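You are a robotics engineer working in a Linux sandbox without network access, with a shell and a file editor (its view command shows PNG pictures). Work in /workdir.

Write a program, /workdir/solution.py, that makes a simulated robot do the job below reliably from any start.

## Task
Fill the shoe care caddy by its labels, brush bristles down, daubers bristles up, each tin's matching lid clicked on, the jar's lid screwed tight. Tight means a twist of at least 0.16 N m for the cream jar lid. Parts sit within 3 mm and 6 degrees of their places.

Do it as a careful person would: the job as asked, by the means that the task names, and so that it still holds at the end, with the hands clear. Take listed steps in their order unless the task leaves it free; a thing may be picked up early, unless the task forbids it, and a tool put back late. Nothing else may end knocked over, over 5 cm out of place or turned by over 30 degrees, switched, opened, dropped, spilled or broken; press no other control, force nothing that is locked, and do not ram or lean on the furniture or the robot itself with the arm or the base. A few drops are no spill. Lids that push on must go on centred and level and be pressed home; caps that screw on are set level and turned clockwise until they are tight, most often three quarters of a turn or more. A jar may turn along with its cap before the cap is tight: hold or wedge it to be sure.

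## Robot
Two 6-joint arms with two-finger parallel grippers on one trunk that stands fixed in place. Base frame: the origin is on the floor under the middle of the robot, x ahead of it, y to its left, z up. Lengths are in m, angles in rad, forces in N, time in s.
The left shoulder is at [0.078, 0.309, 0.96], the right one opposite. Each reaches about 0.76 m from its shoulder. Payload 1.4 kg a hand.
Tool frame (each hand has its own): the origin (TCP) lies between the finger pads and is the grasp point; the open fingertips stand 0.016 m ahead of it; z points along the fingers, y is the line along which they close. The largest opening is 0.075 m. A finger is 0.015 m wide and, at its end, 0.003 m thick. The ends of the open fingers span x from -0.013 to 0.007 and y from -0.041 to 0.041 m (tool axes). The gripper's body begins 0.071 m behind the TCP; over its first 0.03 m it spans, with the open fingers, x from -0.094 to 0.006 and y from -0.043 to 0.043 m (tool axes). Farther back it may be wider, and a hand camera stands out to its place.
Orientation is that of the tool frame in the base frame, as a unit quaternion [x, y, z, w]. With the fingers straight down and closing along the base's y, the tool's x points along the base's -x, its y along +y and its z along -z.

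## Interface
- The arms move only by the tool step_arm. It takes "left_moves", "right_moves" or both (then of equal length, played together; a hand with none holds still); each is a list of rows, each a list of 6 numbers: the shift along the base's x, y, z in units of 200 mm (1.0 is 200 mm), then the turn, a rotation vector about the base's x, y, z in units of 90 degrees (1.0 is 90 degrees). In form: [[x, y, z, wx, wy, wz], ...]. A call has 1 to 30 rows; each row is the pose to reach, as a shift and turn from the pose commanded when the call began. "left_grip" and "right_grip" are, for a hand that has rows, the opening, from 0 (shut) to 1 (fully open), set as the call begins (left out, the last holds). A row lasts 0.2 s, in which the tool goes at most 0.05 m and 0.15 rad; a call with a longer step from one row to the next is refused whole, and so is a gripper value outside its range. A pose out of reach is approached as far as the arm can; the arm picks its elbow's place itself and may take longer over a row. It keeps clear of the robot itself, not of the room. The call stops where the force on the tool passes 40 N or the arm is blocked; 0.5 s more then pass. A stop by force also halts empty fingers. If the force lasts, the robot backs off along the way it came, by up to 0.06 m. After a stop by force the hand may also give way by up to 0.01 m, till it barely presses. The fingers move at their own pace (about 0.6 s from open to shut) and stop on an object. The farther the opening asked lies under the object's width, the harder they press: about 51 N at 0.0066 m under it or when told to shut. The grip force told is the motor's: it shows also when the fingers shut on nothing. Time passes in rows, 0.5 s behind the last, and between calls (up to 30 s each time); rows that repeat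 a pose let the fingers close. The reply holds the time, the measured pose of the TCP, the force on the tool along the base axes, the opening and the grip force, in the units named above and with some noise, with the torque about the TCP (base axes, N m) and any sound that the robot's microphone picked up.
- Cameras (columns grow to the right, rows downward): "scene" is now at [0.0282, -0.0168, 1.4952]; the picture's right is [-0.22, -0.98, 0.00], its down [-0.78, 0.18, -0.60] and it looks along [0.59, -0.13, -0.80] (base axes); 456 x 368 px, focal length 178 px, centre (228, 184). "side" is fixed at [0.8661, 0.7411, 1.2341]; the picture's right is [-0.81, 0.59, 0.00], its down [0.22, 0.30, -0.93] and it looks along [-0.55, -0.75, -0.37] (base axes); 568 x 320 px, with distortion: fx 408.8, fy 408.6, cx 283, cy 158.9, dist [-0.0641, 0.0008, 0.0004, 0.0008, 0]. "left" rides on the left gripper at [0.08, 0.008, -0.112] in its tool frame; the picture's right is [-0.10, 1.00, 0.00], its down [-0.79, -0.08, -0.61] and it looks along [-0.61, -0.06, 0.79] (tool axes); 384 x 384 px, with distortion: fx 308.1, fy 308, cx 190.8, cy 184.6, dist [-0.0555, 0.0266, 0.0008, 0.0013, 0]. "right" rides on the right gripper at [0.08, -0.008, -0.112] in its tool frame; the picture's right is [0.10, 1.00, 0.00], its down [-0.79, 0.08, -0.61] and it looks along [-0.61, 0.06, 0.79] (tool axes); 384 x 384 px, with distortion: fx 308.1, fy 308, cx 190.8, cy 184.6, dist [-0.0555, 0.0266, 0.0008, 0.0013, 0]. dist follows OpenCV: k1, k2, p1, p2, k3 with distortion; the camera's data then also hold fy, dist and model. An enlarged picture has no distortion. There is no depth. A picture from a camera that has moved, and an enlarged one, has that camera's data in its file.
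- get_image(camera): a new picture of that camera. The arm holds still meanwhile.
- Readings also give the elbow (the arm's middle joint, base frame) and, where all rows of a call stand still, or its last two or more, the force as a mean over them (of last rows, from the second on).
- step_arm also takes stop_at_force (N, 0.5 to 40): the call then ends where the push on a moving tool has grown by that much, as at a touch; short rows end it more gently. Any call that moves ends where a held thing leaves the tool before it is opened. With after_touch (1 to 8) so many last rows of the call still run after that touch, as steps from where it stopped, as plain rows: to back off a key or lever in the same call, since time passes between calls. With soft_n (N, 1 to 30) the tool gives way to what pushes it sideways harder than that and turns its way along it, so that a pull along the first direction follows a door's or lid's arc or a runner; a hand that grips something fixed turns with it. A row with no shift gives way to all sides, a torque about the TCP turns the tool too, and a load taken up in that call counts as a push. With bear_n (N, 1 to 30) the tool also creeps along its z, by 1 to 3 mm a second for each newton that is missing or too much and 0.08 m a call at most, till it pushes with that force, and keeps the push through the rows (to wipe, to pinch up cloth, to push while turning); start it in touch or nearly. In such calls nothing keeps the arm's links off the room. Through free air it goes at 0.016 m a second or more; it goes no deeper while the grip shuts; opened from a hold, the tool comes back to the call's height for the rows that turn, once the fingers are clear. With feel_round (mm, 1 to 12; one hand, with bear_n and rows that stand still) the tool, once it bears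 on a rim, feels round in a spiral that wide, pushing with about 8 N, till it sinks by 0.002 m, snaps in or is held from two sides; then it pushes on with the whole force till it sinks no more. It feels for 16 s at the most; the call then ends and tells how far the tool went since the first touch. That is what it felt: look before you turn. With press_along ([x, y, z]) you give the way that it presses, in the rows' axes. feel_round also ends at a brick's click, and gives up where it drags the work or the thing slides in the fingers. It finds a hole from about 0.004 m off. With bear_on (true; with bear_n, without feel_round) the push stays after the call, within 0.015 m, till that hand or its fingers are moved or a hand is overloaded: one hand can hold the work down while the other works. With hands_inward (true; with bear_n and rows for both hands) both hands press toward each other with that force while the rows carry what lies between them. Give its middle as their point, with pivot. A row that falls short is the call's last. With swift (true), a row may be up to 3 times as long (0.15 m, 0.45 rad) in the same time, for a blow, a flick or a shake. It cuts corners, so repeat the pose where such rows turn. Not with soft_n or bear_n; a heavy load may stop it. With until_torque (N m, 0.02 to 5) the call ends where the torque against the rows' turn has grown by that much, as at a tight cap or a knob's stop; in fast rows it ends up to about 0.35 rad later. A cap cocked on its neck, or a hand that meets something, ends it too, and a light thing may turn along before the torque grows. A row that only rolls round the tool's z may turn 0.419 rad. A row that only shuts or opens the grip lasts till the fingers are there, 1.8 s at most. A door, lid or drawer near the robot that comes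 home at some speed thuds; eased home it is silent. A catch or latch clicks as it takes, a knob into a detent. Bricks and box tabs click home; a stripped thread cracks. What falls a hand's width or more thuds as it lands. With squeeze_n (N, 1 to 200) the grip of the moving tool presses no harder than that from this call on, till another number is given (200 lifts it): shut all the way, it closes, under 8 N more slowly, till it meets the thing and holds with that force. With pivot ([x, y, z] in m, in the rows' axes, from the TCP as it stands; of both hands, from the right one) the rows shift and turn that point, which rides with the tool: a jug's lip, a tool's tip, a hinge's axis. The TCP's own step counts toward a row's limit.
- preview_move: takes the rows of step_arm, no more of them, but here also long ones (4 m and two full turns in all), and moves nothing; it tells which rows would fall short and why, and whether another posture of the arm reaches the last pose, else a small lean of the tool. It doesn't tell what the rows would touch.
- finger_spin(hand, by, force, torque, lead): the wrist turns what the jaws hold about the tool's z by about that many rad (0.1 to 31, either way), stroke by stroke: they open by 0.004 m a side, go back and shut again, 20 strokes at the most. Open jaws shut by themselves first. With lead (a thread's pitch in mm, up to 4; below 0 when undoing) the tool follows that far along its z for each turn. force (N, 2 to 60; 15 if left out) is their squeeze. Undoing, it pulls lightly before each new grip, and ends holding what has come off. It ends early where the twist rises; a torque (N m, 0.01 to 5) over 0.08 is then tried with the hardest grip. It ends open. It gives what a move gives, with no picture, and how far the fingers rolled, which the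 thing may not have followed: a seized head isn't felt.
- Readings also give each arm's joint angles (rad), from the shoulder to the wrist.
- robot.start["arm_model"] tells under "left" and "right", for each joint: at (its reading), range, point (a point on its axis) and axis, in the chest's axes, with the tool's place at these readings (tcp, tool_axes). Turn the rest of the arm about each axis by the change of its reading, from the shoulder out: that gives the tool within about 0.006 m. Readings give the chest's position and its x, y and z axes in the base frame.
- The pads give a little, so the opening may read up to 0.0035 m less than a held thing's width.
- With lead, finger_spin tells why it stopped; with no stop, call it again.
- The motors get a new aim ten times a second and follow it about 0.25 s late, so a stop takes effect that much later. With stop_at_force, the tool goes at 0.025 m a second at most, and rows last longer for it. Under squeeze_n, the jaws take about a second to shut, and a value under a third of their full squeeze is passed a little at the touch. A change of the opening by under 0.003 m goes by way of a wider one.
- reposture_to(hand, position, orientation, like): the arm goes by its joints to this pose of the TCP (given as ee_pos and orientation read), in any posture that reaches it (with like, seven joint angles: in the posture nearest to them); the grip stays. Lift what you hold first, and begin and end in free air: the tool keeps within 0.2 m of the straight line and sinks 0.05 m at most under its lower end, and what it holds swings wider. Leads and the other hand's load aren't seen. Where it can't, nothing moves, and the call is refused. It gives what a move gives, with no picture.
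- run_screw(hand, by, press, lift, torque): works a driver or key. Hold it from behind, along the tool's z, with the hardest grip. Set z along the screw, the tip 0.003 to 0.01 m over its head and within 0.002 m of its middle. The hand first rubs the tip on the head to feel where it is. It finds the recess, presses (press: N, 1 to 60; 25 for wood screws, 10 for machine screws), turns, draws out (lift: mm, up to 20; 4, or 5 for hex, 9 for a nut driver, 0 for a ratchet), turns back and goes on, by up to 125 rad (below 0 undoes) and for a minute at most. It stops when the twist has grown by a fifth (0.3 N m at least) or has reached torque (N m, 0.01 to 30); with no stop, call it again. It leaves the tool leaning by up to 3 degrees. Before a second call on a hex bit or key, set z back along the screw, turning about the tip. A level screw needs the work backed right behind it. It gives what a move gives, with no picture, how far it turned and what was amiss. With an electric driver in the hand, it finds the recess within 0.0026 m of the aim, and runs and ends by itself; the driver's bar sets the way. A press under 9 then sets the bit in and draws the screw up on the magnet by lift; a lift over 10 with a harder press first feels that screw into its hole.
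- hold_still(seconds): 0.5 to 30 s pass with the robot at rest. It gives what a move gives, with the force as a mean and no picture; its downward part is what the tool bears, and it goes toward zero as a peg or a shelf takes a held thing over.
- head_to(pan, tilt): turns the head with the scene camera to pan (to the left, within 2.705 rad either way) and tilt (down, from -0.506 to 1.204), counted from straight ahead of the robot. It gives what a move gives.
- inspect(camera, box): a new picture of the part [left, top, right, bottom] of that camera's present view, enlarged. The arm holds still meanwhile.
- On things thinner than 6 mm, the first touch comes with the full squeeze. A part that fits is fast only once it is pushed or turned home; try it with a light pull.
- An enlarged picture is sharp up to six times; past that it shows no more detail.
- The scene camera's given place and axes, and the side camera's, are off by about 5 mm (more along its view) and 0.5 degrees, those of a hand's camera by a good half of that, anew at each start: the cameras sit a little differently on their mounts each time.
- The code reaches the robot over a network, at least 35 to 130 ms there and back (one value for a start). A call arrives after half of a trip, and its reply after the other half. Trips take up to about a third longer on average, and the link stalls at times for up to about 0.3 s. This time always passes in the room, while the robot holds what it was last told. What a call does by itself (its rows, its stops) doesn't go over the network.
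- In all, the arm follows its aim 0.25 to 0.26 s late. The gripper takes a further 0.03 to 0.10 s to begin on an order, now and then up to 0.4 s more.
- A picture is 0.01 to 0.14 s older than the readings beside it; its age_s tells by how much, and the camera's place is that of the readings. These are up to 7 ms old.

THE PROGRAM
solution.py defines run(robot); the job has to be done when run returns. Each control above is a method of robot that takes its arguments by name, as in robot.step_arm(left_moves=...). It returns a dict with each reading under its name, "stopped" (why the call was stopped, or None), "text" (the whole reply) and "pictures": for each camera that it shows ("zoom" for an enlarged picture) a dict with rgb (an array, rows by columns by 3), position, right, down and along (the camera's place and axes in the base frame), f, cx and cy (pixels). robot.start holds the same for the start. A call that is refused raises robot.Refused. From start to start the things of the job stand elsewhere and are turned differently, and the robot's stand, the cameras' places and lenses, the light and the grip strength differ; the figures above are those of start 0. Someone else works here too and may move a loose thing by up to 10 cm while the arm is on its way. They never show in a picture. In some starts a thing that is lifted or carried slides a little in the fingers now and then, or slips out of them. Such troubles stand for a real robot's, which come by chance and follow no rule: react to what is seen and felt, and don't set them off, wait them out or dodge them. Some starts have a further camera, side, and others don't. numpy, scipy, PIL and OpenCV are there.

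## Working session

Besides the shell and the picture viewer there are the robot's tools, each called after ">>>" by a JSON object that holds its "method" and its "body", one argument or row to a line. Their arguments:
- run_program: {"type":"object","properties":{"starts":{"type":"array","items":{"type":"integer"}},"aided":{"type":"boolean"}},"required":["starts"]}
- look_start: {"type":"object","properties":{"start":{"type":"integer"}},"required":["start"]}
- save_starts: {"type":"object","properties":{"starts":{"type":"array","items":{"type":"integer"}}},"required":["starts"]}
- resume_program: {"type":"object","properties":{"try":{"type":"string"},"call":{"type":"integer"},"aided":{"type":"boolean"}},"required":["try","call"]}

Start 0 reads:
clock: 0.0
left_ee_pos: [0.2851, 0.4319, 0.981]
left_orientation: [-0.004, 1.0, 0.004, -0.003]
left_wrist_force: [0.9, -0.5, -0.2]
left_moment: [-0.02, 0.01, 0.0]
left_grip_width: 0.0752
left_grip_force: 0.1
left_joint angles: [-0.452, 0.106, 0.0, 1.71, 1.326, 1.58, -0.443]
left_elbow: [0.1025, 0.3203, 1.2229]
right_ee_pos: [0.2396, -0.4941, 0.9834]
right_orientation: [0.005, 1.0, -0.003, -0.001]
right_wrist_force: [1.2, 0.6, -0.3]
right_moment: [-0.01, 0.0, -0.01]
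right_grip_width: 0.0748
right_grip_force: 0.1
right_joint angles: [-0.712, 0.089, 0.0, 1.717, 1.332, 1.576, -0.703]
right_elbow: [0.0928, -0.3304, 1.2236]
chest position: [0.0002, 0.0001, 0.9599]
chest axes: [[1.0, -0.0002, 0.0], [0.0002, 1.0, 0.0], [0.0, 0.0, 1.0]]
head pan, tilt: [-0.222, 0.927]
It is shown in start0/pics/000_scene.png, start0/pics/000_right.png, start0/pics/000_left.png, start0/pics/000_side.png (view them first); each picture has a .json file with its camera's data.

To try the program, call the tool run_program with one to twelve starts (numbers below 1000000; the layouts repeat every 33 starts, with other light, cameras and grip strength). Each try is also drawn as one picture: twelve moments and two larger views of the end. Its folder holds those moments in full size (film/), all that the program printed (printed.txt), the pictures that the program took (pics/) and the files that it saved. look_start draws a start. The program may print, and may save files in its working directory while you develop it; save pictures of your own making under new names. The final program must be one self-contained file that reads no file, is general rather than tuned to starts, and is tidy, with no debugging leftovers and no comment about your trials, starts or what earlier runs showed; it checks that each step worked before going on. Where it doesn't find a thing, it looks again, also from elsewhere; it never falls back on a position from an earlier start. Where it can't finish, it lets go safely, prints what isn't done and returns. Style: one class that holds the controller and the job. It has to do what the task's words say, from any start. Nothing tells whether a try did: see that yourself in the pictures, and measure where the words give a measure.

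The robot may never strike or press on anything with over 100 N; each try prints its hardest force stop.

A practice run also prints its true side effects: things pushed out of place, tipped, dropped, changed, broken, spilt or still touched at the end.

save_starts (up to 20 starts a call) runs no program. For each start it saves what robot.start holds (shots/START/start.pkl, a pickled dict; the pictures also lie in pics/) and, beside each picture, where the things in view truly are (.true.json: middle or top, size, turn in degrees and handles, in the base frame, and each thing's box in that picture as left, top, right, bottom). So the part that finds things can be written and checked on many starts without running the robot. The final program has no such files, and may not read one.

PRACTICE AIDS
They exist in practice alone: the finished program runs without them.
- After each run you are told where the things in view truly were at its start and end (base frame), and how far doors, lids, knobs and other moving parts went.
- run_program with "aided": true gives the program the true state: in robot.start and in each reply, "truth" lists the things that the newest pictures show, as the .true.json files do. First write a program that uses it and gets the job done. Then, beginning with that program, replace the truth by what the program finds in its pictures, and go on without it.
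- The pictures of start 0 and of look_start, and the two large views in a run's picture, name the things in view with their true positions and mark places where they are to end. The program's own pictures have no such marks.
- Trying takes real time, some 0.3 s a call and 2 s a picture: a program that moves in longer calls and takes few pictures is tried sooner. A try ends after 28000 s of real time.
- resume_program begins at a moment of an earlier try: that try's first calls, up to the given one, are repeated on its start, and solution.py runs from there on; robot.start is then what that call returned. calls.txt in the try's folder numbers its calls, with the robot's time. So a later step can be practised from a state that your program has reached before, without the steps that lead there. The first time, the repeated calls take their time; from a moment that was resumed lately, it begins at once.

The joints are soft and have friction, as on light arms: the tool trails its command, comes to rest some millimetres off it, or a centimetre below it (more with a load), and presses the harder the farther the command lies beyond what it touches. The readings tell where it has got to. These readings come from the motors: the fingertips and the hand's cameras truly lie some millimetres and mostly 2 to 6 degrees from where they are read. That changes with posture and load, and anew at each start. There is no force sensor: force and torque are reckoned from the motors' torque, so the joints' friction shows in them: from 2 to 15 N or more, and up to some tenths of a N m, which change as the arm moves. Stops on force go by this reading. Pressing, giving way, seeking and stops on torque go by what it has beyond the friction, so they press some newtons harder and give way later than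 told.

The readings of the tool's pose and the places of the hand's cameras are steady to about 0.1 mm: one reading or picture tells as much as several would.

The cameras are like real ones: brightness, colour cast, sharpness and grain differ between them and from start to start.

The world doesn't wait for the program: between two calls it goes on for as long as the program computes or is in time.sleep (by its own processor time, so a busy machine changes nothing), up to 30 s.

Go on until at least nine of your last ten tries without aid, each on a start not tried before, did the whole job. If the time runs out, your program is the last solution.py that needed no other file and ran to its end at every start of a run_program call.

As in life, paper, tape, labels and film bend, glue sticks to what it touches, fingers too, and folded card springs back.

```bash
cd /workdir; ls -laR . | head -50; cat start0/pics/*.json; nproc; free -g; python3 -V
```

```text
.:
total 16
drwxr-xr-x  4 agent agent 4096 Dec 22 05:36 .
drwxr-xr-x 22 root  root  4096 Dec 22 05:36 ..
drwxr-xr-x  2 agent agent 4096 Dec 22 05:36 pics
drwxr-xr-x  3 agent agent 4096 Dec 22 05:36 start0

./pics:
total 8
drwxr-xr-x 2 agent agent 4096 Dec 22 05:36 .
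drwxr-xr-x 4 agent agent 4096 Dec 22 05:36 ..

./start0:
total 12
drwxr-xr-x 3 agent agent 4096 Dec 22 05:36 .
drwxr-xr-x 4 agent agent 4096 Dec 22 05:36 ..
drwxr-xr-x 2 agent agent 4096 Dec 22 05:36 pics

./start0/pics:
total 916
drwxr-xr-x 2 agent agent   4096 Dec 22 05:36 .
drwxr-xr-x 3 agent agent   4096 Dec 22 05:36 ..
-rw-r--r-- 1 agent agent    277 Jan  1  1970 000_left.json
-rw-r--r-- 1 agent agent 196773 Jan  1  1970 000_left.png
-rw-r--r-- 1 agent agent    276 Jan  1  1970 000_right.json
-rw-r--r-- 1 agent agent 175634 Jan  1  1970 000_right.png
-rw-r--r-- 1 agent agent    200 Jan  1  1970 000_scene.json
-rw-r--r-- 1 agent agent 272522 Jan  1  1970 000_scene.png
-rw-r--r-- 1 agent agent    276 Jan  1  1970 000_side.json
-rw-r--r-- 1 agent agent 258050 Jan  1  1970 000_side.png
{"position": [0.2054, 0.4383, 1.0933], "right": [0.0895, 0.9959, 0.0083], "down": [0.7915, -0.0762, 0.6064], "along": [0.6046, -0.0477, -0.7951], "f": 308.1, "cx": 190.8, "cy": 184.6, "fy": 308.0, "dist": [-0.0555, 0.0266, 0.0008, 0.0013, 0], "model": "radial", "age_s": 0.042}{"position": [0.1602, -0.4994, 1.0952], "right": [-0.0871, 0.9962, -0.0049], "down": [0.789, 0.072, 0.6102], "along": [0.6082, 0.0491, -0.7922], "f": 308.1, "cx": 190.8, "cy": 184.6, "fy": 308.0, "dist": [-0.0555, 0.0266, 0.0008, 0.0013, 0], "model": "radial", "age_s": 0.045}{"position": [0.0282, -0.0168, 1.4952], "right": [-0.2208, -0.9753, 0.0], "down": [-0.7801, 0.1766, -0.6001], "along": [0.5853, -0.1325, -0.7999], "f": 178.0, "cx": 228.0, "cy": 184.0, "age_s": 0.035}{"position": [0.8661, 0.7411, 1.2341], "right": [-0.8099, 0.5866, 0.0], "down": [0.2167, 0.2992, -0.9293], "along": [-0.5451, -0.7526, -0.3694], "f": 408.8, "cx": 283.0, "cy": 158.9, "fy": 408.6, "dist": [-0.0641, 0.0008, 0.0004, 0.0008, 0], "model":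 "radial", "age_s": 0.032}2
               total        used        free      shared  buff/cache   available
Mem:               3           0           3           0           0           3
Swap:              0           0           0
Python 3.13.15
```

View /workdir/start0/pics/000_scene.png

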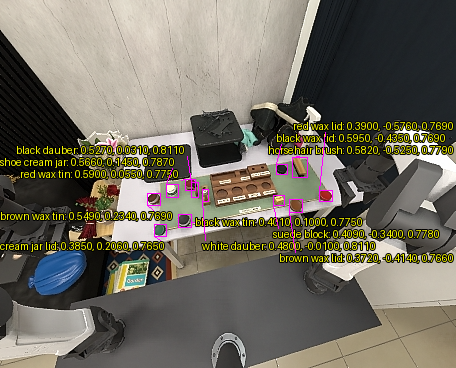

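View /workdir/start0/pics/000_right.png

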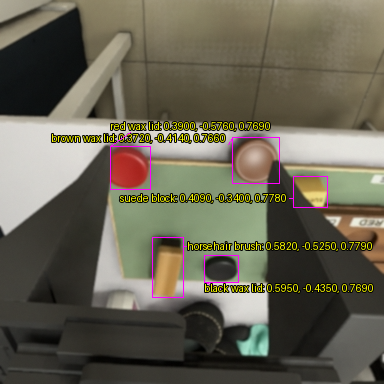

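View /workdir/start0/pics/000_left.png

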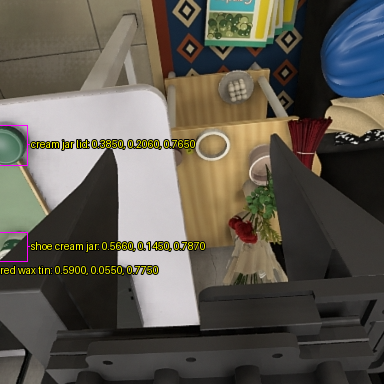

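View /workdir/start0/pics/000_side.png

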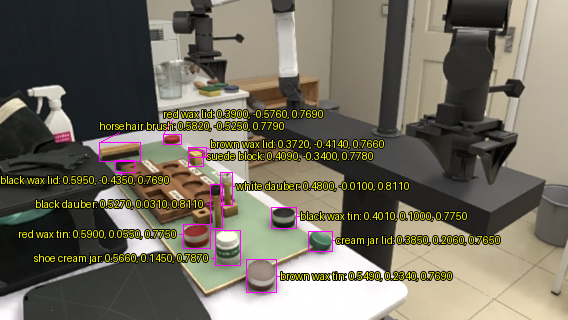

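>>> {"method": "save_starts", "body": {
  "starts": [0,1,2,3,4,5,6,7,8,9,10,11,12,13,14,15,16,17,18,19]
}}

```text
shots/0: start.pkl, pics/000_scene.true.json, pics/000_right.true.json, pics/000_left.true.json, pics/000_side.true.json
shots/1: start.pkl, pics/000_scene.true.json, pics/000_right.true.json, pics/000_left.true.json, pics/000_side.true.json
shots/2: start.pkl, pics/000_scene.true.json, pics/000_right.true.json, pics/000_left.true.json, pics/000_side.true.json
shots/3: start.pkl, pics/000_scene.true.json, pics/000_right.true.json, pics/000_left.true.json, pics/000_side.true.json
shots/4: start.pkl, pics/000_scene.true.json, pics/000_right.true.json, pics/000_left.true.json, pics/000_side.true.json
shots/5: start.pkl, pics/000_scene.true.json, pics/000_right.true.json, pics/000_left.true.json, pics/000_side.true.json
shots/6: start.pkl, pics/000_scene.true.json, pics/000_right.true.json, pics/000_left.true.json, pics/000_side.true.json
shots/7: start.pkl, pics/000_scene.true.json, pics/000_right.true.json, pics/000_left.true.json, pics/000_side.true.json
shots/8: start.pkl, pics/000_scene.true.json, pics/000_right.true.json, pics/000_left.true.json, pics/000_side.true.json
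shots/9: start.pkl, pics/000_scene.true.json, pics/000_right.true.json, pics/000_left.true.json, pics/000_side.true.json
shots/10: start.pkl, pics/000_scene.true.json, pics/000_right.true.json, pics/000_left.true.json, pics/000_side.true.json
shots/11: start.pkl, pics/000_scene.true.json, pics/000_right.true.json, pics/000_left.true.json, pics/000_side.true.json
shots/12: start.pkl, pics/000_scene.true.json, pics/000_right.true.json, pics/000_left.true.json, pics/000_side.true.json
shots/13: start.pkl, pics/000_scene.true.json, pics/000_right.true.json, pics/000_left.true.json, pics/000_side.true.json
shots/14: start.pkl, pics/000_scene.true.json, pics/000_right.true.json, pics/000_left.true.json, pics/000_side.true.json
shots/15: start.pkl, pics/000_scene.true.json, pics/000_right.true.json, pics/000_left.true.json, pics/000_side.true.json
shots/16: start.pkl, pics/000_scene.true.json, pics/000_right.true.json, pics/000_left.true.json, pics/000_side.true.json
shots/17: start.pkl, pics/000_scene.true.json, pics/000_right.true.json, pics/000_left.true.json, pics/000_side.true.json
shots/18: start.pkl, pics/000_scene.true.json, pics/000_right.true.json, pics/000_left.true.json, pics/000_side.true.json
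shots/19: start.pkl, pics/000_scene.true.json, pics/000_right.true.json, pics/000_left.true.json, pics/000_side.true.json
```

>>> {"method": "look_start", "body": {
  "start": 1
}}

```text
clock: 0.0
left_ee_pos: [0.3348, 0.2116, 0.9846]
left_orientation: [0.004, 1.0, 0.003, 0.002]
left_wrist_force: [-0.7, 0.5, -0.9]
left_moment: [-0.02, -0.01, -0.04]
left_grip_width: 0.0749
left_grip_force: 0.1
left_joint angles: [0.274, 0.222, 0.0, 1.559, 1.358, 1.578, 0.267]
left_elbow: [0.1331, 0.2799, 1.2181]
right_ee_pos: [0.281, -0.4357, 0.9824]
right_orientation: [0.003, 1.0, -0.004, -0.004]
right_wrist_force: [-0.8, -0.1, 0.0]
right_moment: [-0.02, 0.04, 0.01]
right_grip_width: 0.0748
right_grip_force: 0.0
right_joint angles: [-0.468, 0.101, 0.0, 1.71, 1.333, 1.581, -0.461]
right_elbow: [0.0993, -0.3209, 1.2236]
chest position: [-0.0001, 0.0, 0.9602]
chest axes: [[1.0, 0.0, 0.0], [0.0, 1.0, 0.0], [0.0, 0.0, 1.0]]
head pan, tilt: [-0.134, 1.025]
pictures: runs/002_start1/pics/000_scene.png, runs/002_start1/pics/000_right.png, runs/002_start1/pics/000_left.png, runs/002_start1/pics/000_side.png
```

```bash
cd /workdir; cat shots/0/pics/000_scene.true.json; echo; ls shots/0/pics; python3 -c "
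import pickle
s=pickle.load(open('shots/0/start.pkl','rb'))
for k,v in s.items():
    if k!='pictures': print(k, ':', v)
for k,v in s['pictures'].items(): print(k, {a:(b if a!='rgb' else b.shape) for a,b in v.items()})
"; pip list 2>/dev/null
```

```text
{"time_s": 0.0, "things": [{"name": "black wax tin", "centre": [0.401, 0.1, 0.775], "size": [0.055, 0.055, 0.027], "yaw": 66.0, "tilt": 0, "foot_top_z": [0.761, 0.788], "box": [178, 214, 191, 227]}, {"name": "brown wax tin", "centre": [0.549, 0.234, 0.769], "size": [0.055, 0.055, 0.027], "yaw": 134.0, "tilt": 14, "foot_top_z": [0.747, 0.792], "box": [147, 193, 160, 205]}, {"name": "red wax tin", "centre": [0.59, 0.055, 0.775], "size": [0.055, 0.055, 0.027], "yaw": -90.0, "tilt": 0, "foot_top_z": [0.761, 0.788], "box": [185, 179, 195, 190]}, {"name": "shoe cream jar", "centre": [0.566, 0.145, 0.787], "size": [0.045, 0.045, 0.052], "yaw": -94.0, "tilt": 0, "foot_top_z": [0.761, 0.813], "box": [166, 184, 178, 197]}, {"name": "horsehair brush", "centre": [0.582, -0.525, 0.779], "size": [0.12, 0.038, 0.037], "yaw": 173.0, "tilt": 0, "foot_top_z": [0.761, 0.798], "box": [292, 157, 307, 177]}, {"name": "suede block", "centre": [0.409, -0.34, 0.778], "size": [0.036, 0.026, 0.034], "yaw": -85.0, "tilt": 0, "foot_top_z": [0.761, 0.795], "box": [273, 195, 284, 205]}, {"name": "black dauber", "centre": [0.527, 0.031, 0.811], "size": [0.025, 0.025, 0.1], "yaw": -115.0, "tilt": 0, "foot_top_z": [0.761, 0.86], "box": [191, 182, 198, 197]}, {"name": "white dauber", "centre": [0.48, -0.01, 0.811], "size": [0.025, 0.025, 0.1], "yaw": -90.0, "tilt": 0, "foot_top_z": [0.761, 0.86], "box": [202, 189, 208, 201]}, {"name": "black wax lid", "centre": [0.595, -0.435, 0.769], "size": [0.057, 0.057, 0.015], "yaw": -90.0, "tilt": 0, "foot_top_z":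 [0.761, 0.776], "box": [276, 164, 287, 174]}, {"name": "brown wax lid", "centre": [0.372, -0.414, 0.766], "size": [0.057, 0.057, 0.015], "yaw": -88.0, "tilt": 17, "foot_top_z": [0.75, 0.782], "box": [289, 199, 302, 212]}, {"name": "red wax lid", "centre": [0.39, -0.576, 0.769], "size": [0.057, 0.057, 0.015], "yaw": -29.0, "tilt": 0, "foot_top_z": [0.761, 0.776], "box": [319, 190, 332, 201]}, {"name": "cream jar lid", "centre": [0.385, 0.206, 0.765], "size": [0.046, 0.046, 0.016], "yaw": 171.0, "tilt": 19, "foot_top_z": [0.747, 0.783], "box": [154, 224, 166, 236]}]}
000_left.json
000_left.png
000_left.true.json
000_right.json
000_right.png
000_right.true.json
000_scene.json
000_scene.png
000_scene.true.json
000_side.json
000_side.png
000_side.true.json
stopped : None
text : clock: 0.0
left_ee_pos: [0.2851, 0.4319, 0.981]
left_orientation: [-0.004, 1.0, 0.004, -0.003]
left_wrist_force: [0.9, -0.5, -0.2]
left_moment: [-0.02, 0.01, 0.0]
left_grip_width: 0.0752
left_grip_force: 0.1
left_joint angles: [-0.452, 0.106, 0.0, 1.71, 1.326, 1.58, -0.443]
left_elbow: [0.1025, 0.3203, 1.2229]
right_ee_pos: [0.2396, -0.4941, 0.9834]
right_orientation: [0.005, 1.0, -0.003, -0.001]
right_wrist_force: [1.2, 0.6, -0.3]
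right_moment: [-0.01, 0.0, -0.01]
right_grip_width: 0.0748
right_grip_force: 0.1
right_joint angles: [-0.712, 0.089, 0.0, 1.717, 1.332, 1.576, -0.703]
right_elbow: [0.0928, -0.3304, 1.2236]
chest position: [0.0002, 0.0001, 0.9599]
chest axes: [[1.0, -0.0002, 0.0], [0.0002, 1.0, 0.0], [0.0, 0.0, 1.0]]
head pan, tilt: [-0.222, 0.927]
clock : 0.0
left_ee_pos : [0.2851, 0.4319, 0.981]
left_orientation : [-0.004, 1.0, 0.004, -0.003]
left_wrist_force : [0.9, -0.5, -0.2]
left_moment : [-0.02, 0.01, 0.0]
left_grip_width : 0.0752
left_grip_force : 0.1
left_joint angles : [-0.452, 0.106, 0.0, 1.71, 1.326, 1.58, -0.443]
left_elbow : [0.1025, 0.3203, 1.2229]
right_ee_pos : [0.2396, -0.4941, 0.9834]
right_orientation : [0.005, 1.0, -0.003, -0.001]
right_wrist_force : [1.2, 0.6, -0.3]
right_moment : [-0.01, 0.0, -0.01]
right_grip_width : 0.0748
right_grip_force : 0.1
right_joint angles : [-0.712, 0.089, 0.0, 1.717, 1.332, 1.576, -0.703]
right_elbow : [0.0928, -0.3304, 1.2236]
chest position : [0.0002, 0.0001, 0.9599]
chest axes : [[1.0, -0.0002, 0.0], [0.0002, 1.0, 0.0], [0.0, 0.0, 1.0]]
head pan, tilt : [-0.222, 0.927]
arm_model : {'left': {'at': [-0.45187, 0.10594, 0.0, 1.71112, 1.32593, 1.5804, -0.44296], 'range': [[-2.58309, 3.01942], [-1.53589, 2.05949], [0.0, 0.0], [0.03491, 3.05433], [-1.53589, 1.53589], [0.03491, 3.10669], [-2.05949, 2.05949]], 'point': [[0.06, 0.3, -0.0409], [0.078, 0.3087, 0.0], [0.078, 0.3087, 0.0], [0.1031, 0.3209, 0.2625], [0.33, 0.431, 0.261], [0.3655, 0.4483, 0.187], [0.3297, 0.4313, 0.1517]], 'axis': [[0.0, 0.0, -1.0], [-0.4367, 0.8996, 0.0], [0.0, 0.0, 0.0], [-0.4367, 0.8996, 0.0], [-0.4367, 0.8996, 0.0], [0.8996, 0.4367, -0.0013], [0.0053, -0.008, 1.0]], 'slides': [False, False, False, False, False, False, False], 'tcp': [0.285, 0.432, 0.0209], 'tool_axes':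 [[-0.9999, -0.009, 0.0053], [-0.009, 0.9999, 0.008], [-0.0053, 0.008, -1.0]]}, 'right': {'at': [-0.71279, 0.08919, 0.0, 1.71828, 1.33099, 1.57621, -0.70319], 'range': [[-2.58309, 3.01942], [-1.53589, 2.05949], [0.0, 0.0], [0.03491, 3.05433], [-1.53589, 1.53589], [0.03491, 3.10669], [-2.05949, 2.05949]], 'point': [[0.06, -0.3, -0.0409], [0.0751, -0.3131, 0.0], [0.0751, -0.3131, 0.0], [0.0929, -0.3284, 0.263], [0.2837, -0.4934, 0.2639], [0.3138, -0.5194, 0.19], [0.2839, -0.4938, 0.1546]], 'axis': [[0.0, 0.0, 1.0], [0.654, 0.7565, 0.0], [0.0, 0.0, 0.0], [0.654, 0.7565, 0.0], [0.654, 0.7565, 0.0], [-0.7565, 0.654, -0.0032], [-0.0011, -0.0062, -1.0]], 'slides': [False, False, False, False, False, False, False], 'tcp': [0.2397, -0.4942, 0.0236], 'tool_axes': [[-1.0, 0.0096, 0.001], [0.0096, 0.9999, -0.0062], [-0.0011, -0.0062, -1.0]]}}
scene {'position': array([ 0.0282, -0.0168,  1.4952]), 'right': array([-0.2208, -0.9753,  0.    ]), 'down': array([-0.7801,  0.1766, -0.6001]), 'along': array([ 0.5853, -0.1325, -0.7999]), 'f': 178.0, 'cx': 228.0, 'cy': 184.0, 'age_s': 0.035, 'rgb': (368, 456, 3)}
right {'position': array([ 0.1602, -0.4994,  1.0952]), 'right': array([-0.0871,  0.9962, -0.0049]), 'down': array([0.789 , 0.072 , 0.6102]), 'along': array([ 0.6082,  0.0491, -0.7922]), 'f': 308.1, 'cx': 190.8, 'cy': 184.6, 'fy': 308.0, 'dist': array([-0.0555,  0.0266,  0.0008,  0.0013,  0.    ]), 'model': 'radial', 'age_s': 0.045, 'rgb': (384, 384, 3)}
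left {'position': array([0.2054, 0.4383, 1.0933]), 'right': array([0.0895, 0.9959, 0.0083]), 'down': array([ 0.7915, -0.0762,  0.6064]), 'along': array([ 0.6046, -0.0477, -0.7951]), 'f': 308.1, 'cx': 190.8, 'cy': 184.6, 'fy': 308.0, 'dist': array([-0.0555,  0.0266,  0.0008,  0.0013,  0.    ]), 'model': 'radial', 'age_s': 0.042, 'rgb': (384, 384, 3)}
side {'position': array([0.8661, 0.7411, 1.2341]), 'right': array([-0.8099,  0.5866,  0.    ]), 'down': array([ 0.2167,  0.2992, -0.9293]), 'along': array([-0.5451, -0.7526, -0.3694]), 'f': 408.8, 'cx': 283.0, 'cy': 158.9, 'fy': 408.6, 'dist': array([-0.0641,  0.0008,  0.0004,  0.0008,  0.    ]), 'model': 'radial', 'age_s': 0.032, 'rgb': (320, 568, 3)}
```

View /workdir/runs/002_start1/pics/000_scene.png

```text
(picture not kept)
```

View /workdir/runs/002_start1/pics/000_side.png

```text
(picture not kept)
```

>>> {"method": "save_starts", "body": {
  "starts": [20,21,22,23,24,25,26,27,28,29,30,31,32]
}}

```text
shots/20: start.pkl, pics/000_scene.true.json, pics/000_right.true.json, pics/000_left.true.json, pics/000_side.true.json
shots/21: start.pkl, pics/000_scene.true.json, pics/000_right.true.json, pics/000_left.true.json, pics/000_side.true.json
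shots/22: start.pkl, pics/000_scene.true.json, pics/000_right.true.json, pics/000_left.true.json, pics/000_side.true.json
shots/23: start.pkl, pics/000_scene.true.json, pics/000_right.true.json, pics/000_left.true.json, pics/000_side.true.json
shots/24: start.pkl, pics/000_scene.true.json, pics/000_right.true.json, pics/000_left.true.json, pics/000_side.true.json
shots/25: start.pkl, pics/000_scene.true.json, pics/000_right.true.json, pics/000_left.true.json, pics/000_side.true.json
shots/26: start.pkl, pics/000_scene.true.json, pics/000_right.true.json, pics/000_left.true.json, pics/000_side.true.json
shots/27: start.pkl, pics/000_scene.true.json, pics/000_right.true.json, pics/000_left.true.json, pics/000_side.true.json
shots/28: start.pkl, pics/000_scene.true.json, pics/000_right.true.json, pics/000_left.true.json, pics/000_side.true.json
shots/29: start.pkl, pics/000_scene.true.json, pics/000_right.true.json, pics/000_left.true.json, pics/000_side.true.json
shots/30: start.pkl, pics/000_scene.true.json, pics/000_right.true.json, pics/000_left.true.json, pics/000_side.true.json
shots/31: start.pkl, pics/000_scene.true.json, pics/000_right.true.json, pics/000_left.true.json, pics/000_side.true.json
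shots/32: start.pkl, pics/000_scene.true.json, pics/000_right.true.json, pics/000_left.true.json, pics/000_side.true.json
```

```bash
cd /workdir; cat > tab.py <<'E'
import json,glob,pickle,sys
for s in range(int(sys.argv[1]),int(sys.argv[2])):
    T={}
    for f in glob.glob(f'shots/{s}/pics/*.true.json'):
        for t in json.load(open(f))['things']: T[t['name']]=t
    st=pickle.load(open(f'shots/{s}/start.pkl','rb'))
    print('== start',s,list(st['pictures']),st['head pan, tilt'],st['left_ee_pos'],st['right_ee_pos'])
    for n in sorted(T):
        t=T[n]; print('  %-22s'%n,t['centre'],t['size'],t['yaw'],t['tilt'],t['foot_top_z'],{k:v for k,v in t.items() if k not in('name','centre','size','yaw','tilt','foot_top_z','box')} or '')
E
python3 tab.py 0 8
```

```text
== start 0 ['scene', 'right', 'left', 'side'] [-0.222, 0.927] [0.2851, 0.4319, 0.981] [0.2396, -0.4941, 0.9834]
  black dauber           [0.527, 0.031, 0.811] [0.025, 0.025, 0.1] -115.0 0 [0.761, 0.86] 
  black wax lid          [0.595, -0.435, 0.769] [0.057, 0.057, 0.015] -90.0 0 [0.761, 0.776] 
  black wax tin          [0.401, 0.1, 0.775] [0.055, 0.055, 0.027] 66.0 0 [0.761, 0.788] 
  brown wax lid          [0.372, -0.414, 0.766] [0.057, 0.057, 0.015] -88.0 17 [0.75, 0.782] 
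  brown wax tin          [0.549, 0.234, 0.769] [0.055, 0.055, 0.027] 134.0 14 [0.747, 0.792] 
  cream jar lid          [0.385, 0.206, 0.765] [0.046, 0.046, 0.016] 171.0 19 [0.747, 0.783] 
  horsehair brush        [0.582, -0.525, 0.779] [0.12, 0.038, 0.037] 173.0 0 [0.761, 0.798] 
  red wax lid            [0.39, -0.576, 0.769] [0.057, 0.057, 0.015] -29.0 0 [0.761, 0.776] 
  red wax tin            [0.59, 0.055, 0.775] [0.055, 0.055, 0.027] -90.0 0 [0.761, 0.788] 
  shoe cream jar         [0.566, 0.145, 0.787] [0.045, 0.045, 0.052] -94.0 0 [0.761, 0.813] 
  suede block            [0.409, -0.34, 0.778] [0.036, 0.026, 0.034] -85.0 0 [0.761, 0.795] 
  white dauber           [0.48, -0.01, 0.811] [0.025, 0.025, 0.1] -90.0 0 [0.761, 0.86] 
== start 1 ['scene', 'right', 'left', 'side'] [-0.134, 1.025] [0.3348, 0.2116, 0.9846] [0.281, -0.4357, 0.9824]
  black dauber           [0.545, 0.14, 0.811] [0.025, 0.025, 0.1] -90.0 0 [0.761, 0.86] 
  black wax lid          [0.595, -0.285, 0.769] [0.057, 0.057, 0.015] -90.0 0 [0.761, 0.776] 
  black wax tin          [0.476, 0.211, 0.775] [0.055, 0.055, 0.027] -36.0 0 [0.761, 0.788] 
  brown wax lid          [0.387, -0.346, 0.769] [0.057, 0.057, 0.015] -86.0 0 [0.761, 0.776] 
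  brown wax tin          [0.493, 0.324, 0.775] [0.055, 0.055, 0.027] 178.0 0 [0.761, 0.788] 
  cream jar lid          [0.376, 0.266, 0.767] [0.046, 0.046, 0.016] -132.0 25 [0.746, 0.788] 
  horsehair brush        [0.58, -0.365, 0.779] [0.12, 0.038, 0.037] 0.0 0 [0.761, 0.798] 
  red wax lid            [0.453, -0.433, 0.769] [0.057, 0.057, 0.015] 26.0 0 [0.761, 0.776] 
  red wax tin            [0.571, 0.212, 0.775] [0.055, 0.055, 0.027] 151.0 0 [0.761, 0.788] 
  shoe care caddy        [0.535, -0.05, 0.782] [0.306, 0.188, 0.042] -90.0 0 [0.761, 0.803] 
  shoe care work board   [0.515, -0.05, 0.768] [0.82, 0.265, 0.036] -90.0 0 [0.75, 0.786] 
  shoe cream jar         [0.585, 0.383, 0.781] [0.045, 0.045, 0.052] -127.0 18 [0.747, 0.815] 
  suede block            [0.524, -0.434, 0.778] [0.036, 0.026, 0.034] -116.0 0 [0.761, 0.795] 
  white dauber           [0.451, 0.143, 0.811] [0.025, 0.025, 0.1] -4.0 0 [0.761, 0.86] 
== start 2 ['scene', 'right', 'left', 'side'] [-0.201, 1.155] [0.2749, 0.4398, 0.9831] [0.2968, -0.1493, 0.9856]
  black dauber           [0.495, 0.04, 0.811] [0.025, 0.025, 0.1] -90.0 0 [0.761, 0.86] 
  black wax lid          [0.528, -0.379, 0.769] [0.057, 0.057, 0.015] -45.0 0 [0.761, 0.776] 
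  black wax tin          [0.346, 0.057, 0.775] [0.055, 0.055, 0.027] 103.0 0 [0.761, 0.788] 
  brown wax lid          [0.335, -0.388, 0.769] [0.057, 0.057, 0.015] -7.0 0 [0.761, 0.776] 
  brown wax tin          [0.465, 0.195, 0.775] [0.055, 0.055, 0.027] -90.0 0 [0.761, 0.788] 
  cream jar lid          [0.326, 0.203, 0.767] [0.046, 0.046, 0.016] -68.0 25 [0.747, 0.787] 
  horsehair brush        [0.552, -0.496, 0.779] [0.12, 0.038, 0.037] -110.0 0 [0.761, 0.798] 
  red wax lid            [0.414, -0.54, 0.769] [0.057, 0.057, 0.015] 67.0 0 [0.761, 0.776] 
  red wax tin            [0.54, 0.105, 0.775] [0.055, 0.055, 0.027] -90.0 0 [0.761, 0.788] 
  shoe care caddy        [0.485, -0.15, 0.782] [0.306, 0.188, 0.042] -90.0 0 [0.761, 0.803] 
  shoe care work board   [0.465, -0.15, 0.768] [0.82, 0.265, 0.036] -90.0 0 [0.75, 0.786] 
  shoe cream jar         [0.541, 0.245, 0.787] [0.045, 0.045, 0.052] -85.0 0 [0.761, 0.813] 
  suede block            [0.319, -0.165, 0.774] [0.036, 0.026, 0.034] 42.0 24 [0.749, 0.798] 
  white dauber           [0.43, 0.04, 0.811] [0.025, 0.025, 0.1] -90.0 0 [0.761, 0.86] 
== start 3 ['scene', 'right', 'left', 'side'] [-0.281, 1.147] [0.2587, 0.0826, 0.9862] [0.3052, -0.1314, 0.9861]
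  black dauber           [0.395, 0.04, 0.811] [0.025, 0.025, 0.1] -90.0 0 [0.761, 0.86] 
  black wax lid          [0.445, -0.385, 0.769] [0.057, 0.057, 0.015] -90.0 0 [0.761, 0.776] 
  black wax tin          [0.316, 0.099, 0.775] [0.055, 0.055, 0.027] -11.0 0 [0.761, 0.788] 
  brown wax lid          [0.219, -0.32, 0.765] [0.057, 0.057, 0.015] -163.0 16 [0.748, 0.782] 
  brown wax tin          [0.364, 0.274, 0.771] [0.055, 0.055, 0.027] 45.0 18 [0.745, 0.796] 
  cream jar lid          [0.241, 0.271, 0.764] [0.046, 0.046, 0.016] -61.0 17 [0.749, 0.78] 
  horsehair brush        [0.438, -0.499, 0.779] [0.12, 0.038, 0.037] -72.0 0 [0.761, 0.798] 
  loose side post        [0.661, -0.105, 0.926] [0.008, 0.077, 0.159] -112.0 90 [0.922, 0.93] 
  lower side post        [0.641, -0.2, 0.832] [0.008, 0.077, 0.159] -88.0 0 [0.752, 0.912] 
  red wax lid            [0.345, -0.496, 0.769] [0.057, 0.057, 0.015] 35.0 0 [0.761, 0.776] 
  red wax tin            [0.426, 0.119, 0.775] [0.055, 0.055, 0.027] 89.0 0 [0.761, 0.788] 
  shoe care caddy        [0.385, -0.15, 0.782] [0.306, 0.188, 0.042] -90.0 0 [0.761, 0.803] 
  shoe care work board   [0.365, -0.15, 0.768] [0.82, 0.265, 0.036] -90.0 0 [0.75, 0.786] 
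  shoe cream jar         [0.448, 0.233, 0.787] [0.045, 0.045, 0.052] -59.0 0 [0.761, 0.813] 
  suede block            [0.255, -0.542, 0.778] [0.036, 0.026, 0.034] 139.0 0 [0.761, 0.795] 
  white dauber           [0.282, 0.033, 0.811] [0.025, 0.025, 0.1] 179.0 0 [0.761, 0.86] 
== start 4 ['scene', 'right', 'left', 'side'] [-0.075, 0.941] [0.2285, 0.4875, 0.9862] [0.2862, -0.4275, 0.9861]
  black dauber           [0.445, 0.14, 0.811] [0.025, 0.025, 0.1] -90.0 0 [0.761, 0.86] 
  black wax lid          [0.495, -0.285, 0.769] [0.057, 0.057, 0.015] -90.0 0 [0.761, 0.776] 
  black wax tin          [0.305, 0.21, 0.775] [0.055, 0.055, 0.027] 3.0 0 [0.761, 0.788] 
  brown wax lid          [0.268, -0.25, 0.765] [0.057, 0.057, 0.015] 71.0 15 [0.748, 0.782] 
  brown wax tin          [0.396, 0.312, 0.775] [0.055, 0.055, 0.027] 2.0 0 [0.761, 0.788] 
  cream jar lid          [0.31, 0.355, 0.769] [0.046, 0.046, 0.016] -104.0 0 [0.761, 0.777] 
  horsehair brush        [0.447, -0.432, 0.779] [0.12, 0.038, 0.037] 57.0 0 [0.761, 0.798] 
  red wax lid            [0.278, -0.369, 0.768] [0.057, 0.057, 0.015] -102.0 22 [0.748, 0.787] 
  red wax tin            [0.478, 0.209, 0.775] [0.055, 0.055, 0.027] 100.0 0 [0.761, 0.788] 
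  shoe care caddy        [0.435, -0.05, 0.782] [0.306, 0.188, 0.042] -90.0 0 [0.761, 0.803] 
  shoe cleaner spray bottle [0.646, -0.464, 0.872] [0.099, 0.05, 0.245] -174.0 0 [0.75, 0.995] 
  shoe cream jar         [0.5, 0.295, 0.787] [0.045, 0.045, 0.052] -90.0 0 [0.761, 0.813] Traceback (most recent call last):
  File "/workdir/tab.py", line 9, in <module>
    t=T[n]; print('  %-22s'%n,t['centre'],t['size'],t['yaw'],t['tilt'],t['foot_top_z'],{k:v for k,v in t.items() if k not in('name','centre','size','yaw','tilt','foot_top_z','box')} or '')
                                          ~^^^^^^^^
KeyError: 'size'
```

```bash
cd /workdir; cat > tab.py <<'E'
import json,glob,pickle,sys
NAMES=['black wax tin','brown wax tin','red wax tin','shoe cream jar','horsehair brush','suede block','black dauber','white dauber','black wax lid','brown wax lid','red wax lid','cream jar lid','shoe care caddy','shoe care work board']
other={}
for s in range(int(sys.argv[1]),int(sys.argv[2])):
    T={}
    for f in glob.glob(f'shots/{s}/pics/*.true.json'):
        for t in json.load(open(f))['things']: T[t['name']]=t
    st=pickle.load(open(f'shots/{s}/start.pkl','rb'))
    c=T.get('shoe care caddy')
    print('== start',s,'side' in st['pictures'],st['head pan, tilt'], 'caddy',c and (c['centre'],c['yaw'],c['size']))
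    line=''
    for n in sorted(T):
        t=T[n]
        if n in NAMES[:12]:
            line+=' %s(%d,%d|%d%s)'%(''.join(w[:2] for w in n.split()),t['centre'][0]*1000,t['centre'][1]*1000,t['yaw'],'' if not t['tilt'] else ' T%d'%t['tilt'])
        elif n not in NAMES: other[n]=t
    print('  ',line)
print(list(other))
E
python3 tab.py 0 33
```

```text
== start 0 True [-0.222, 0.927] caddy None
    blda(527,31|-115) blwali(595,-435|-90) blwati(401,100|66) brwali(372,-414|-88 T17) brwati(549,234|134 T14) crjali(385,206|171 T19) hobr(582,-525|173) rewali(390,-576|-29) rewati(590,55|-90) shcrja(566,145|-94) subl(409,-340|-85) whda(480,-10|-90)
== start 1 True [-0.134, 1.025] caddy ([0.535, -0.05, 0.782], -90.0, [0.306, 0.188, 0.042])
    blda(545,140|-90) blwali(595,-285|-90) blwati(476,211|-36) brwali(387,-346|-86) brwati(493,324|178) crjali(376,266|-132 T25) hobr(580,-365|0) rewali(453,-433|26) rewati(571,212|151) shcrja(585,383|-127 T18) subl(524,-434|-116) whda(451,143|-4)
== start 2 True [-0.201, 1.155] caddy ([0.485, -0.15, 0.782], -90.0, [0.306, 0.188, 0.042])
    blda(495,40|-90) blwali(528,-379|-45) blwati(346,57|103) brwali(335,-388|-7) brwati(465,195|-90) crjali(326,203|-68 T25) hobr(552,-496|-110) rewali(414,-540|67) rewati(540,105|-90) shcrja(541,245|-85) subl(319,-165|42 T24) whda(430,40|-90)
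== start 3 True [-0.281, 1.147] caddy ([0.385, -0.15, 0.782], -90.0, [0.306, 0.188, 0.042])
    blda(395,40|-90) blwali(445,-385|-90) blwati(316,99|-11) brwali(219,-320|-163 T16) brwati(364,274|45 T18) crjali(241,271|-61 T17) hobr(438,-499|-72) rewali(345,-496|35) rewati(426,119|89) shcrja(448,233|-59) subl(255,-542|139) whda(282,33|179)
== start 4 True [-0.075, 0.941] caddy ([0.435, -0.05, 0.782], -90.0, [0.306, 0.188, 0.042])
    blda(445,140|-90) blwali(495,-285|-90) blwati(305,210|3) brwali(268,-250|71 T15) brwati(396,312|2) crjali(310,355|-104) hobr(447,-432|57) rewali(278,-369|-102 T22) rewati(478,209|100) shcrja(500,295|-90) subl(407,-315|-164) whda(380,140|-90)
== start 5 True [-0.047, 1.201] caddy ([0.385, -0.1, 0.782], -90.0, [0.306, 0.188, 0.042])
    blda(370,103|13) blwali(445,-335|-90) blwati(290,155|-90) brwali(312,-313|-124) brwati(357,306|-134) crjali(254,306|-122) hobr(445,-439|93) rewali(255,-420|-138) rewati(440,155|-90) shcrja(450,284|113) subl(516,-133|100) whda(330,90|-90)
== start 6 True [-0.168, 1.068] caddy ([0.485, -0.1, 0.782], -90.0, [0.306, 0.188, 0.042])
    blda(458,131|178) blwali(545,-335|-90) blwati(323,147|-118 T23) brwali(327,-288|27 T20) brwati(465,245|-90) crjali(346,294|72) hobr(463,-482|-5) rewali(344,-442|-86) rewati(540,155|-90) shcrja(552,285|170) subl(564,-445|135) whda(430,90|-90)
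== start 7 True [-0.154, 0.958] caddy ([0.485, -0.15, 0.782], -90.0, [0.306, 0.188, 0.042])
    blda(495,40|-90) blwali(545,-385|-90) blwati(390,105|-90) brwali(357,-404|-132) brwati(467,220|94) crjali(323,152|-2 T22) hobr(530,-465|0) rewali(367,-499|105) rewati(540,105|-90) shcrja(552,319|2 T90) subl(493,-518|-61) whda(475,85|144)
== start 8 True [-0.171, 1.08] caddy ([0.435, -0.1, 0.782], -90.0, [0.306, 0.188, 0.042])
    blda(445,90|-90) blwali(495,-335|-90) blwati(362,155|-120) brwali(278,-390|36 T22) brwati(411,286|-163) crjali(317,274|-91) hobr(502,-485|79) rewali(363,-516|-129 T21) rewati(469,165|19) shcrja(492,334|151 T17) subl(260,-99|-158 T21) whda(337,90|-81)
== start 9 True [-0.126, 1.096] caddy ([0.435, -0.05, 0.782], -90.0, [0.306, 0.188, 0.042])
    blda(419,140|101) blwali(495,-285|-90) blwati(288,191|-58) brwali(315,-301|65) brwati(381,243|-108) crjali(265,281|-110 T16) hobr(480,-365|0) rewali(336,-429|-133) rewati(490,205|-90) shcrja(495,337|-69) subl(298,-186|24) whda(380,140|-90)
== start 10 True [-0.003, 1.201] caddy None
    blda(373,116|-113) blwali(430,-258|-67) blwati(233,175|49) brwali(222,-232|71 T17) brwati(335,377|22 T17) crjali(280,295|-90) hobr(433,-387|-46) rewali(266,-376|-128) rewati(422,226|-155) shcrja(425,385|94) subl(518,-43|170) whda(330,140|-90)
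== start 11 True [-0.176, 1.1] caddy ([0.435, -0.1, 0.782], -90.0, [0.306, 0.188, 0.042])
    blda(445,90|-90) blwali(495,-335|-90) blwati(299,123|-50) brwali(309,-309|-72) brwati(420,294|-1) crjali(274,255|-133 T23) hobr(480,-415|0) rewali(334,-455|120) rewati(492,190|-158) shcrja(490,286|21) subl(419,-348|110) whda(380,90|-90)
== start 12 True [0.047, 0.942] caddy ([0.485, -0.1, 0.782], -90.0, [0.306, 0.188, 0.042])
    blda(459,138|64) blwali(545,-335|-90) blwati(403,222|-24) brwali(329,-242|-87 T23) brwati(471,344|15) crjali(320,319|-112 T15) hobr(530,-415|0) rewali(378,-421|-72) rewati(540,155|-90) shcrja(550,245|-90) subl(501,-494|180) whda(430,90|-90)
== start 13 True [0.049, 1.035] caddy ([0.485, 0.0, 0.782], -90.0, [0.306, 0.188, 0.042])
    blda(456,213|174) blwali(545,-235|-90) blwati(390,255|-90) brwali(325,-199|156 T19) brwati(482,437|100) crjali(354,361|38) hobr(530,-315|0) rewali(339,-349|109) rewati(525,232|-42) shcrja(550,345|-90) subl(637,89|-95 T90) whda(405,193|-92)
== start 14 True [-0.059, 1.025] caddy ([0.535, 0.0, 0.782], -90.0, [0.306, 0.188, 0.042])
    blda(535,226|5) blwali(595,-235|-90) blwati(465,265|3) brwali(378,-285|-142 T21) brwati(555,333|-16) crjali(396,391|78) hobr(613,-375|79) rewali(508,-415|149 T21) rewati(590,255|-90) shcrja(581,466|-8 T90) subl(369,-207|-48 T24) whda(480,190|-90)
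== start 15 True [-0.37, 1.058] caddy ([0.385, -0.15, 0.782], -90.0, [0.306, 0.188, 0.042])
    blda(395,40|-90) blwali(445,-385|-90) blwati(339,106|-148) brwali(224,-449|-69 T19) brwati(365,195|-90) crjali(246,192|170) hobr(434,-512|93) rewali(254,-537|7) rewati(440,105|-90) shcrja(418,320|-178 T90) subl(378,-576|-170) whda(270,75|-80)
== start 16 True [-0.243, 0.908] caddy None
    blda(495,90|-90) blwali(545,-335|-90) blwati(436,166|53) brwali(328,-387|-49 T21) brwati(465,245|-90) crjali(371,298|95) hobr(515,-453|94) rewali(418,-491|-95) rewati(546,170|-2) shcrja(544,254|44) subl(350,-467|142) whda(404,82|-107)
== start 17 True [-0.082, 1.183] caddy ([0.485, -0.1, 0.782], -90.0, [0.306, 0.188, 0.042])
    blda(473,122|-165) blwali(532,-313|106) blwati(363,228|-150) brwali(328,-312|-172 T22) brwati(425,344|129) crjali(342,322|27 T17) hobr(535,-453|-95) rewali(382,-405|-21) rewati(540,155|-90) shcrja(531,335|171 T16) subl(311,-428|120) whda(430,90|-90)
== start 18 True [-0.003, 1.056] caddy ([0.435, -0.05, 0.782], -90.0, [0.306, 0.188, 0.042])
    blda(445,140|-90) blwali(495,-285|-90) blwati(332,166|96) brwali(375,-307|55) brwati(411,317|70) crjali(309,347|167) hobr(492,-421|-83) rewali(406,-408|-108) rewati(480,214|-179) shcrja(492,420|-1 T90) subl(586,-27|-67 T90) whda(404,147|10)
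== start 19 True [-0.077, 1.11] caddy None
    blda(395,140|-90) blwali(460,-327|95) blwati(311,206|-78) brwali(241,-322|87) brwati(331,375|-3 T18) crjali(250,360|-74 T24) hobr(407,-452|72) rewali(287,-441|13) rewati(434,234|1) shcrja(451,332|-89) subl(518,-145|-43 T19) whda(330,140|-90)
== start 20 True [-0.04, 1.051] caddy ([0.485, 0.0, 0.782], -90.0, [0.306, 0.188, 0.042])
    blda(483,217|-53) blwali(521,-208|134) blwati(334,259|156) brwali(329,-298|24 T22) brwati(482,332|5) crjali(380,345|-90) hobr(530,-315|0) rewali(383,-395|67) rewati(540,255|-90) shcrja(560,433|2 T17) subl(349,-4|-61) whda(430,190|-90)
== start 21 True [-0.161, 1.126] caddy ([0.385, -0.1, 0.782], -90.0, [0.306, 0.188, 0.042])
    blda(419,91|-75) blwali(445,-335|-90) blwati(236,129|-48) brwali(228,-335|43 T22) brwati(361,190|73) crjali(229,329|-47 T15) hobr(365,-377|-85) rewali(313,-524|-69 T16) rewati(440,155|-90) shcrja(450,245|-90) subl(536,-99|-122 T90) whda(330,90|-90)
== start 22 True [-0.127, 1.086] caddy ([0.485, -0.15, 0.782], -90.0, [0.306, 0.188, 0.042])
    blda(524,32|-167) blwali(545,-385|-90) blwati(317,123|110 T18) brwali(322,-398|-88 T17) brwati(506,280|151 T15) crjali(338,274|166 T16) hobr(530,-465|0) rewali(461,-551|138) rewati(540,105|-90) shcrja(550,195|-90) subl(311,-229|32 T22) whda(417,82|33)
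== start 23 True [-0.073, 1.066] caddy ([0.485, -0.05, 0.782], -90.0, [0.306, 0.188, 0.042])
    blda(495,140|-90) blwali(545,-285|-90) blwati(335,198|163) brwali(392,-264|-131) brwati(452,378|-100 T16) crjali(322,343|35 T19) hobr(530,-365|0) rewali(472,-455|-64) rewati(529,206|159) shcrja(527,330|-156) subl(356,-370|-144) whda(453,166|150)
== start 24 True [-0.056, 1.15] caddy ([0.385, -0.05, 0.782], -90.0, [0.306, 0.188, 0.042])
    blda(395,140|-90) blwali(445,-285|-90) blwati(257,212|-163) brwali(223,-292|-58 T18) brwati(342,310|-42) crjali(232,359|138 T17) hobr(424,-417|131) rewali(286,-402|171) rewati(440,205|-90) shcrja(458,417|177 T90) subl(235,-56|131) whda(364,187|-112)
== start 25 True [-0.147, 1.101] caddy ([0.435, -0.1, 0.782], -90.0, [0.306, 0.188, 0.042])
    blda(445,90|-90) blwali(513,-323|-178) blwati(304,141|-151) brwali(275,-338|111 T19) brwati(450,327|-113 T17) crjali(270,259|-114 T19) hobr(472,-465|-48) rewali(365,-453|-9) rewati(490,155|-90) shcrja(500,245|-90) subl(407,-368|-27) whda(380,90|-90)
== start 26 True [-0.211, 1.007] caddy ([0.485, -0.15, 0.782], -90.0, [0.306, 0.188, 0.042])
    blda(495,40|-90) blwali(545,-385|-90) blwati(447,110|-155) brwali(388,-370|20) brwati(509,295|77) crjali(391,238|92) hobr(530,-465|0) rewali(421,-547|-61) rewati(535,124|-55) shcrja(528,216|-100) subl(341,-257|-95) whda(430,40|-90)
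== start 27 True [0.052, 1.068] caddy ([0.385, 0.0, 0.782], -90.0, [0.306, 0.188, 0.042])
    blda(395,190|-90) blwali(445,-235|-90) blwati(334,269|11) brwali(222,-235|-13 T18) brwati(365,345|-90) crjali(300,437|-54) hobr(430,-315|0) rewali(282,-341|-86) rewati(440,255|-90) shcrja(438,386|-99) subl(518,69|7) whda(330,190|-90)
== start 28 True [-0.035, 1.059] caddy None
    blda(395,140|-90) blwali(454,-292|167) blwati(216,187|-126 T17) brwali(221,-209|167 T17) brwati(323,386|101) crjali(228,275|-5 T28) hobr(432,-394|4) rewali(317,-363|165) rewati(440,205|-90) shcrja(436,268|93) subl(246,-374|40) whda(292,131|-83)
== start 29 True [-0.3, 1.089] caddy ([0.435, -0.2, 0.782], -90.0, [0.306, 0.188, 0.042])
    blda(445,-10|-90) blwali(472,-421|-120) blwati(301,17|-165) brwali(283,-401|-17) brwati(407,230|-96 T16) crjali(267,140|80 T17) hobr(480,-515|0) rewali(311,-497|120) rewati(503,36|-6) shcrja(515,267|-7 T90) subl(295,-596|-9) whda(380,-10|-90)
== start 30 True [-0.173, 1.148] caddy ([0.385, -0.1, 0.782], -90.0, [0.306, 0.188, 0.042])
    blda(395,90|-90) blwali(442,-356|-23) blwati(239,172|-101) brwali(228,-379|4 T21) brwati(365,245|-90) crjali(275,307|71) hobr(431,-494|79) rewali(316,-486|-23) rewati(434,163|-176) shcrja(446,270|26) subl(220,-75|45 T26) whda(346,117|111 T1)
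== start 31 True [-0.028, 1.1] caddy ([0.435, -0.05, 0.782], -90.0, [0.306, 0.188, 0.042])
    blda(420,175|-81) blwali(495,-285|-90) blwati(355,269|158) brwali(349,-288|-23) brwati(376,374|96 T19) crjali(271,292|96 T20) hobr(470,-411|-133) rewali(289,-426|93) rewati(502,250|-6) shcrja(479,419|2 T90) subl(287,-139|-96) whda(380,140|-90)
== start 32 True [-0.241, 1.054] caddy ([0.485, -0.15, 0.782], -90.0, [0.306, 0.188, 0.042])
    blda(495,40|-90) blwali(529,-353|93) blwati(339,96|158) brwali(338,-365|44) brwati(465,195|-90) crjali(348,221|-55) hobr(530,-465|0) rewali(409,-502|155) rewati(540,105|-90) shcrja(554,170|95) subl(313,-265|-104) whda(430,40|-90)
['loose side post', 'lower side post', 'shoe cleaner spray bottle', 'spray trigger', 'spare rack shelf']
```

```bash
cd /workdir; cat > solution.py <<'E'
import numpy as np, pickle
from PIL import Image
def run(robot):
    s=robot.start
    p=s['pictures']['scene']
    def proj(p,X):
        d=np.array(X)-p['position']; z=d@p['along']
        return p['cx']+p['f']*(d@p['right'])/z, p['cy']+p['f']*(d@p['down'])/z
    T={t['name']:t for t in s['truth']} if isinstance(s.get('truth'),list) else s.get('truth')
    print(s.get('truth'))
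    c=np.array([0.535,-0.05,0.78])
    for k,dy in enumerate([0.3,0,-0.3]):
        u,v=proj(p,c+[-0.02,dy,0])
        r=robot.inspect(camera='scene',box=[int(u-42),int(v-34),int(u+42),int(v+34)])
        z=r['pictures']['zoom']
        print({a:(b if a!='rgb' else b.shape) for a,b in z.items()}, list(r['pictures']))
        print(r['text'])
    r=robot.get_image(camera='left')
    print(r['text'])
    r=robot.inspect(camera='left',box=[0,0,384,384]); z=r['pictures']['zoom']
    print({a:(b if a!='rgb' else b.shape) for a,b in z.items()})
    r=robot.inspect(camera='left',box=[100,100,228,228]); z=r['pictures']['zoom']
    print({a:(b if a!='rgb' else b.shape) for a,b in z.items()})
    r=robot.inspect(camera='scene',box=[100,120,360,240]); z=r['pictures']['zoom']
    print({a:(b if a!='rgb' else b.shape) for a,b in z.items()})
    r=robot.step_arm(left_moves=[[0.1*i/3,-0.8*i/6,0,0,0,0] for i in range(1,7)])
    print(r['text'], list(r['pictures']), list(r))
E
```

```text
(no output)
```

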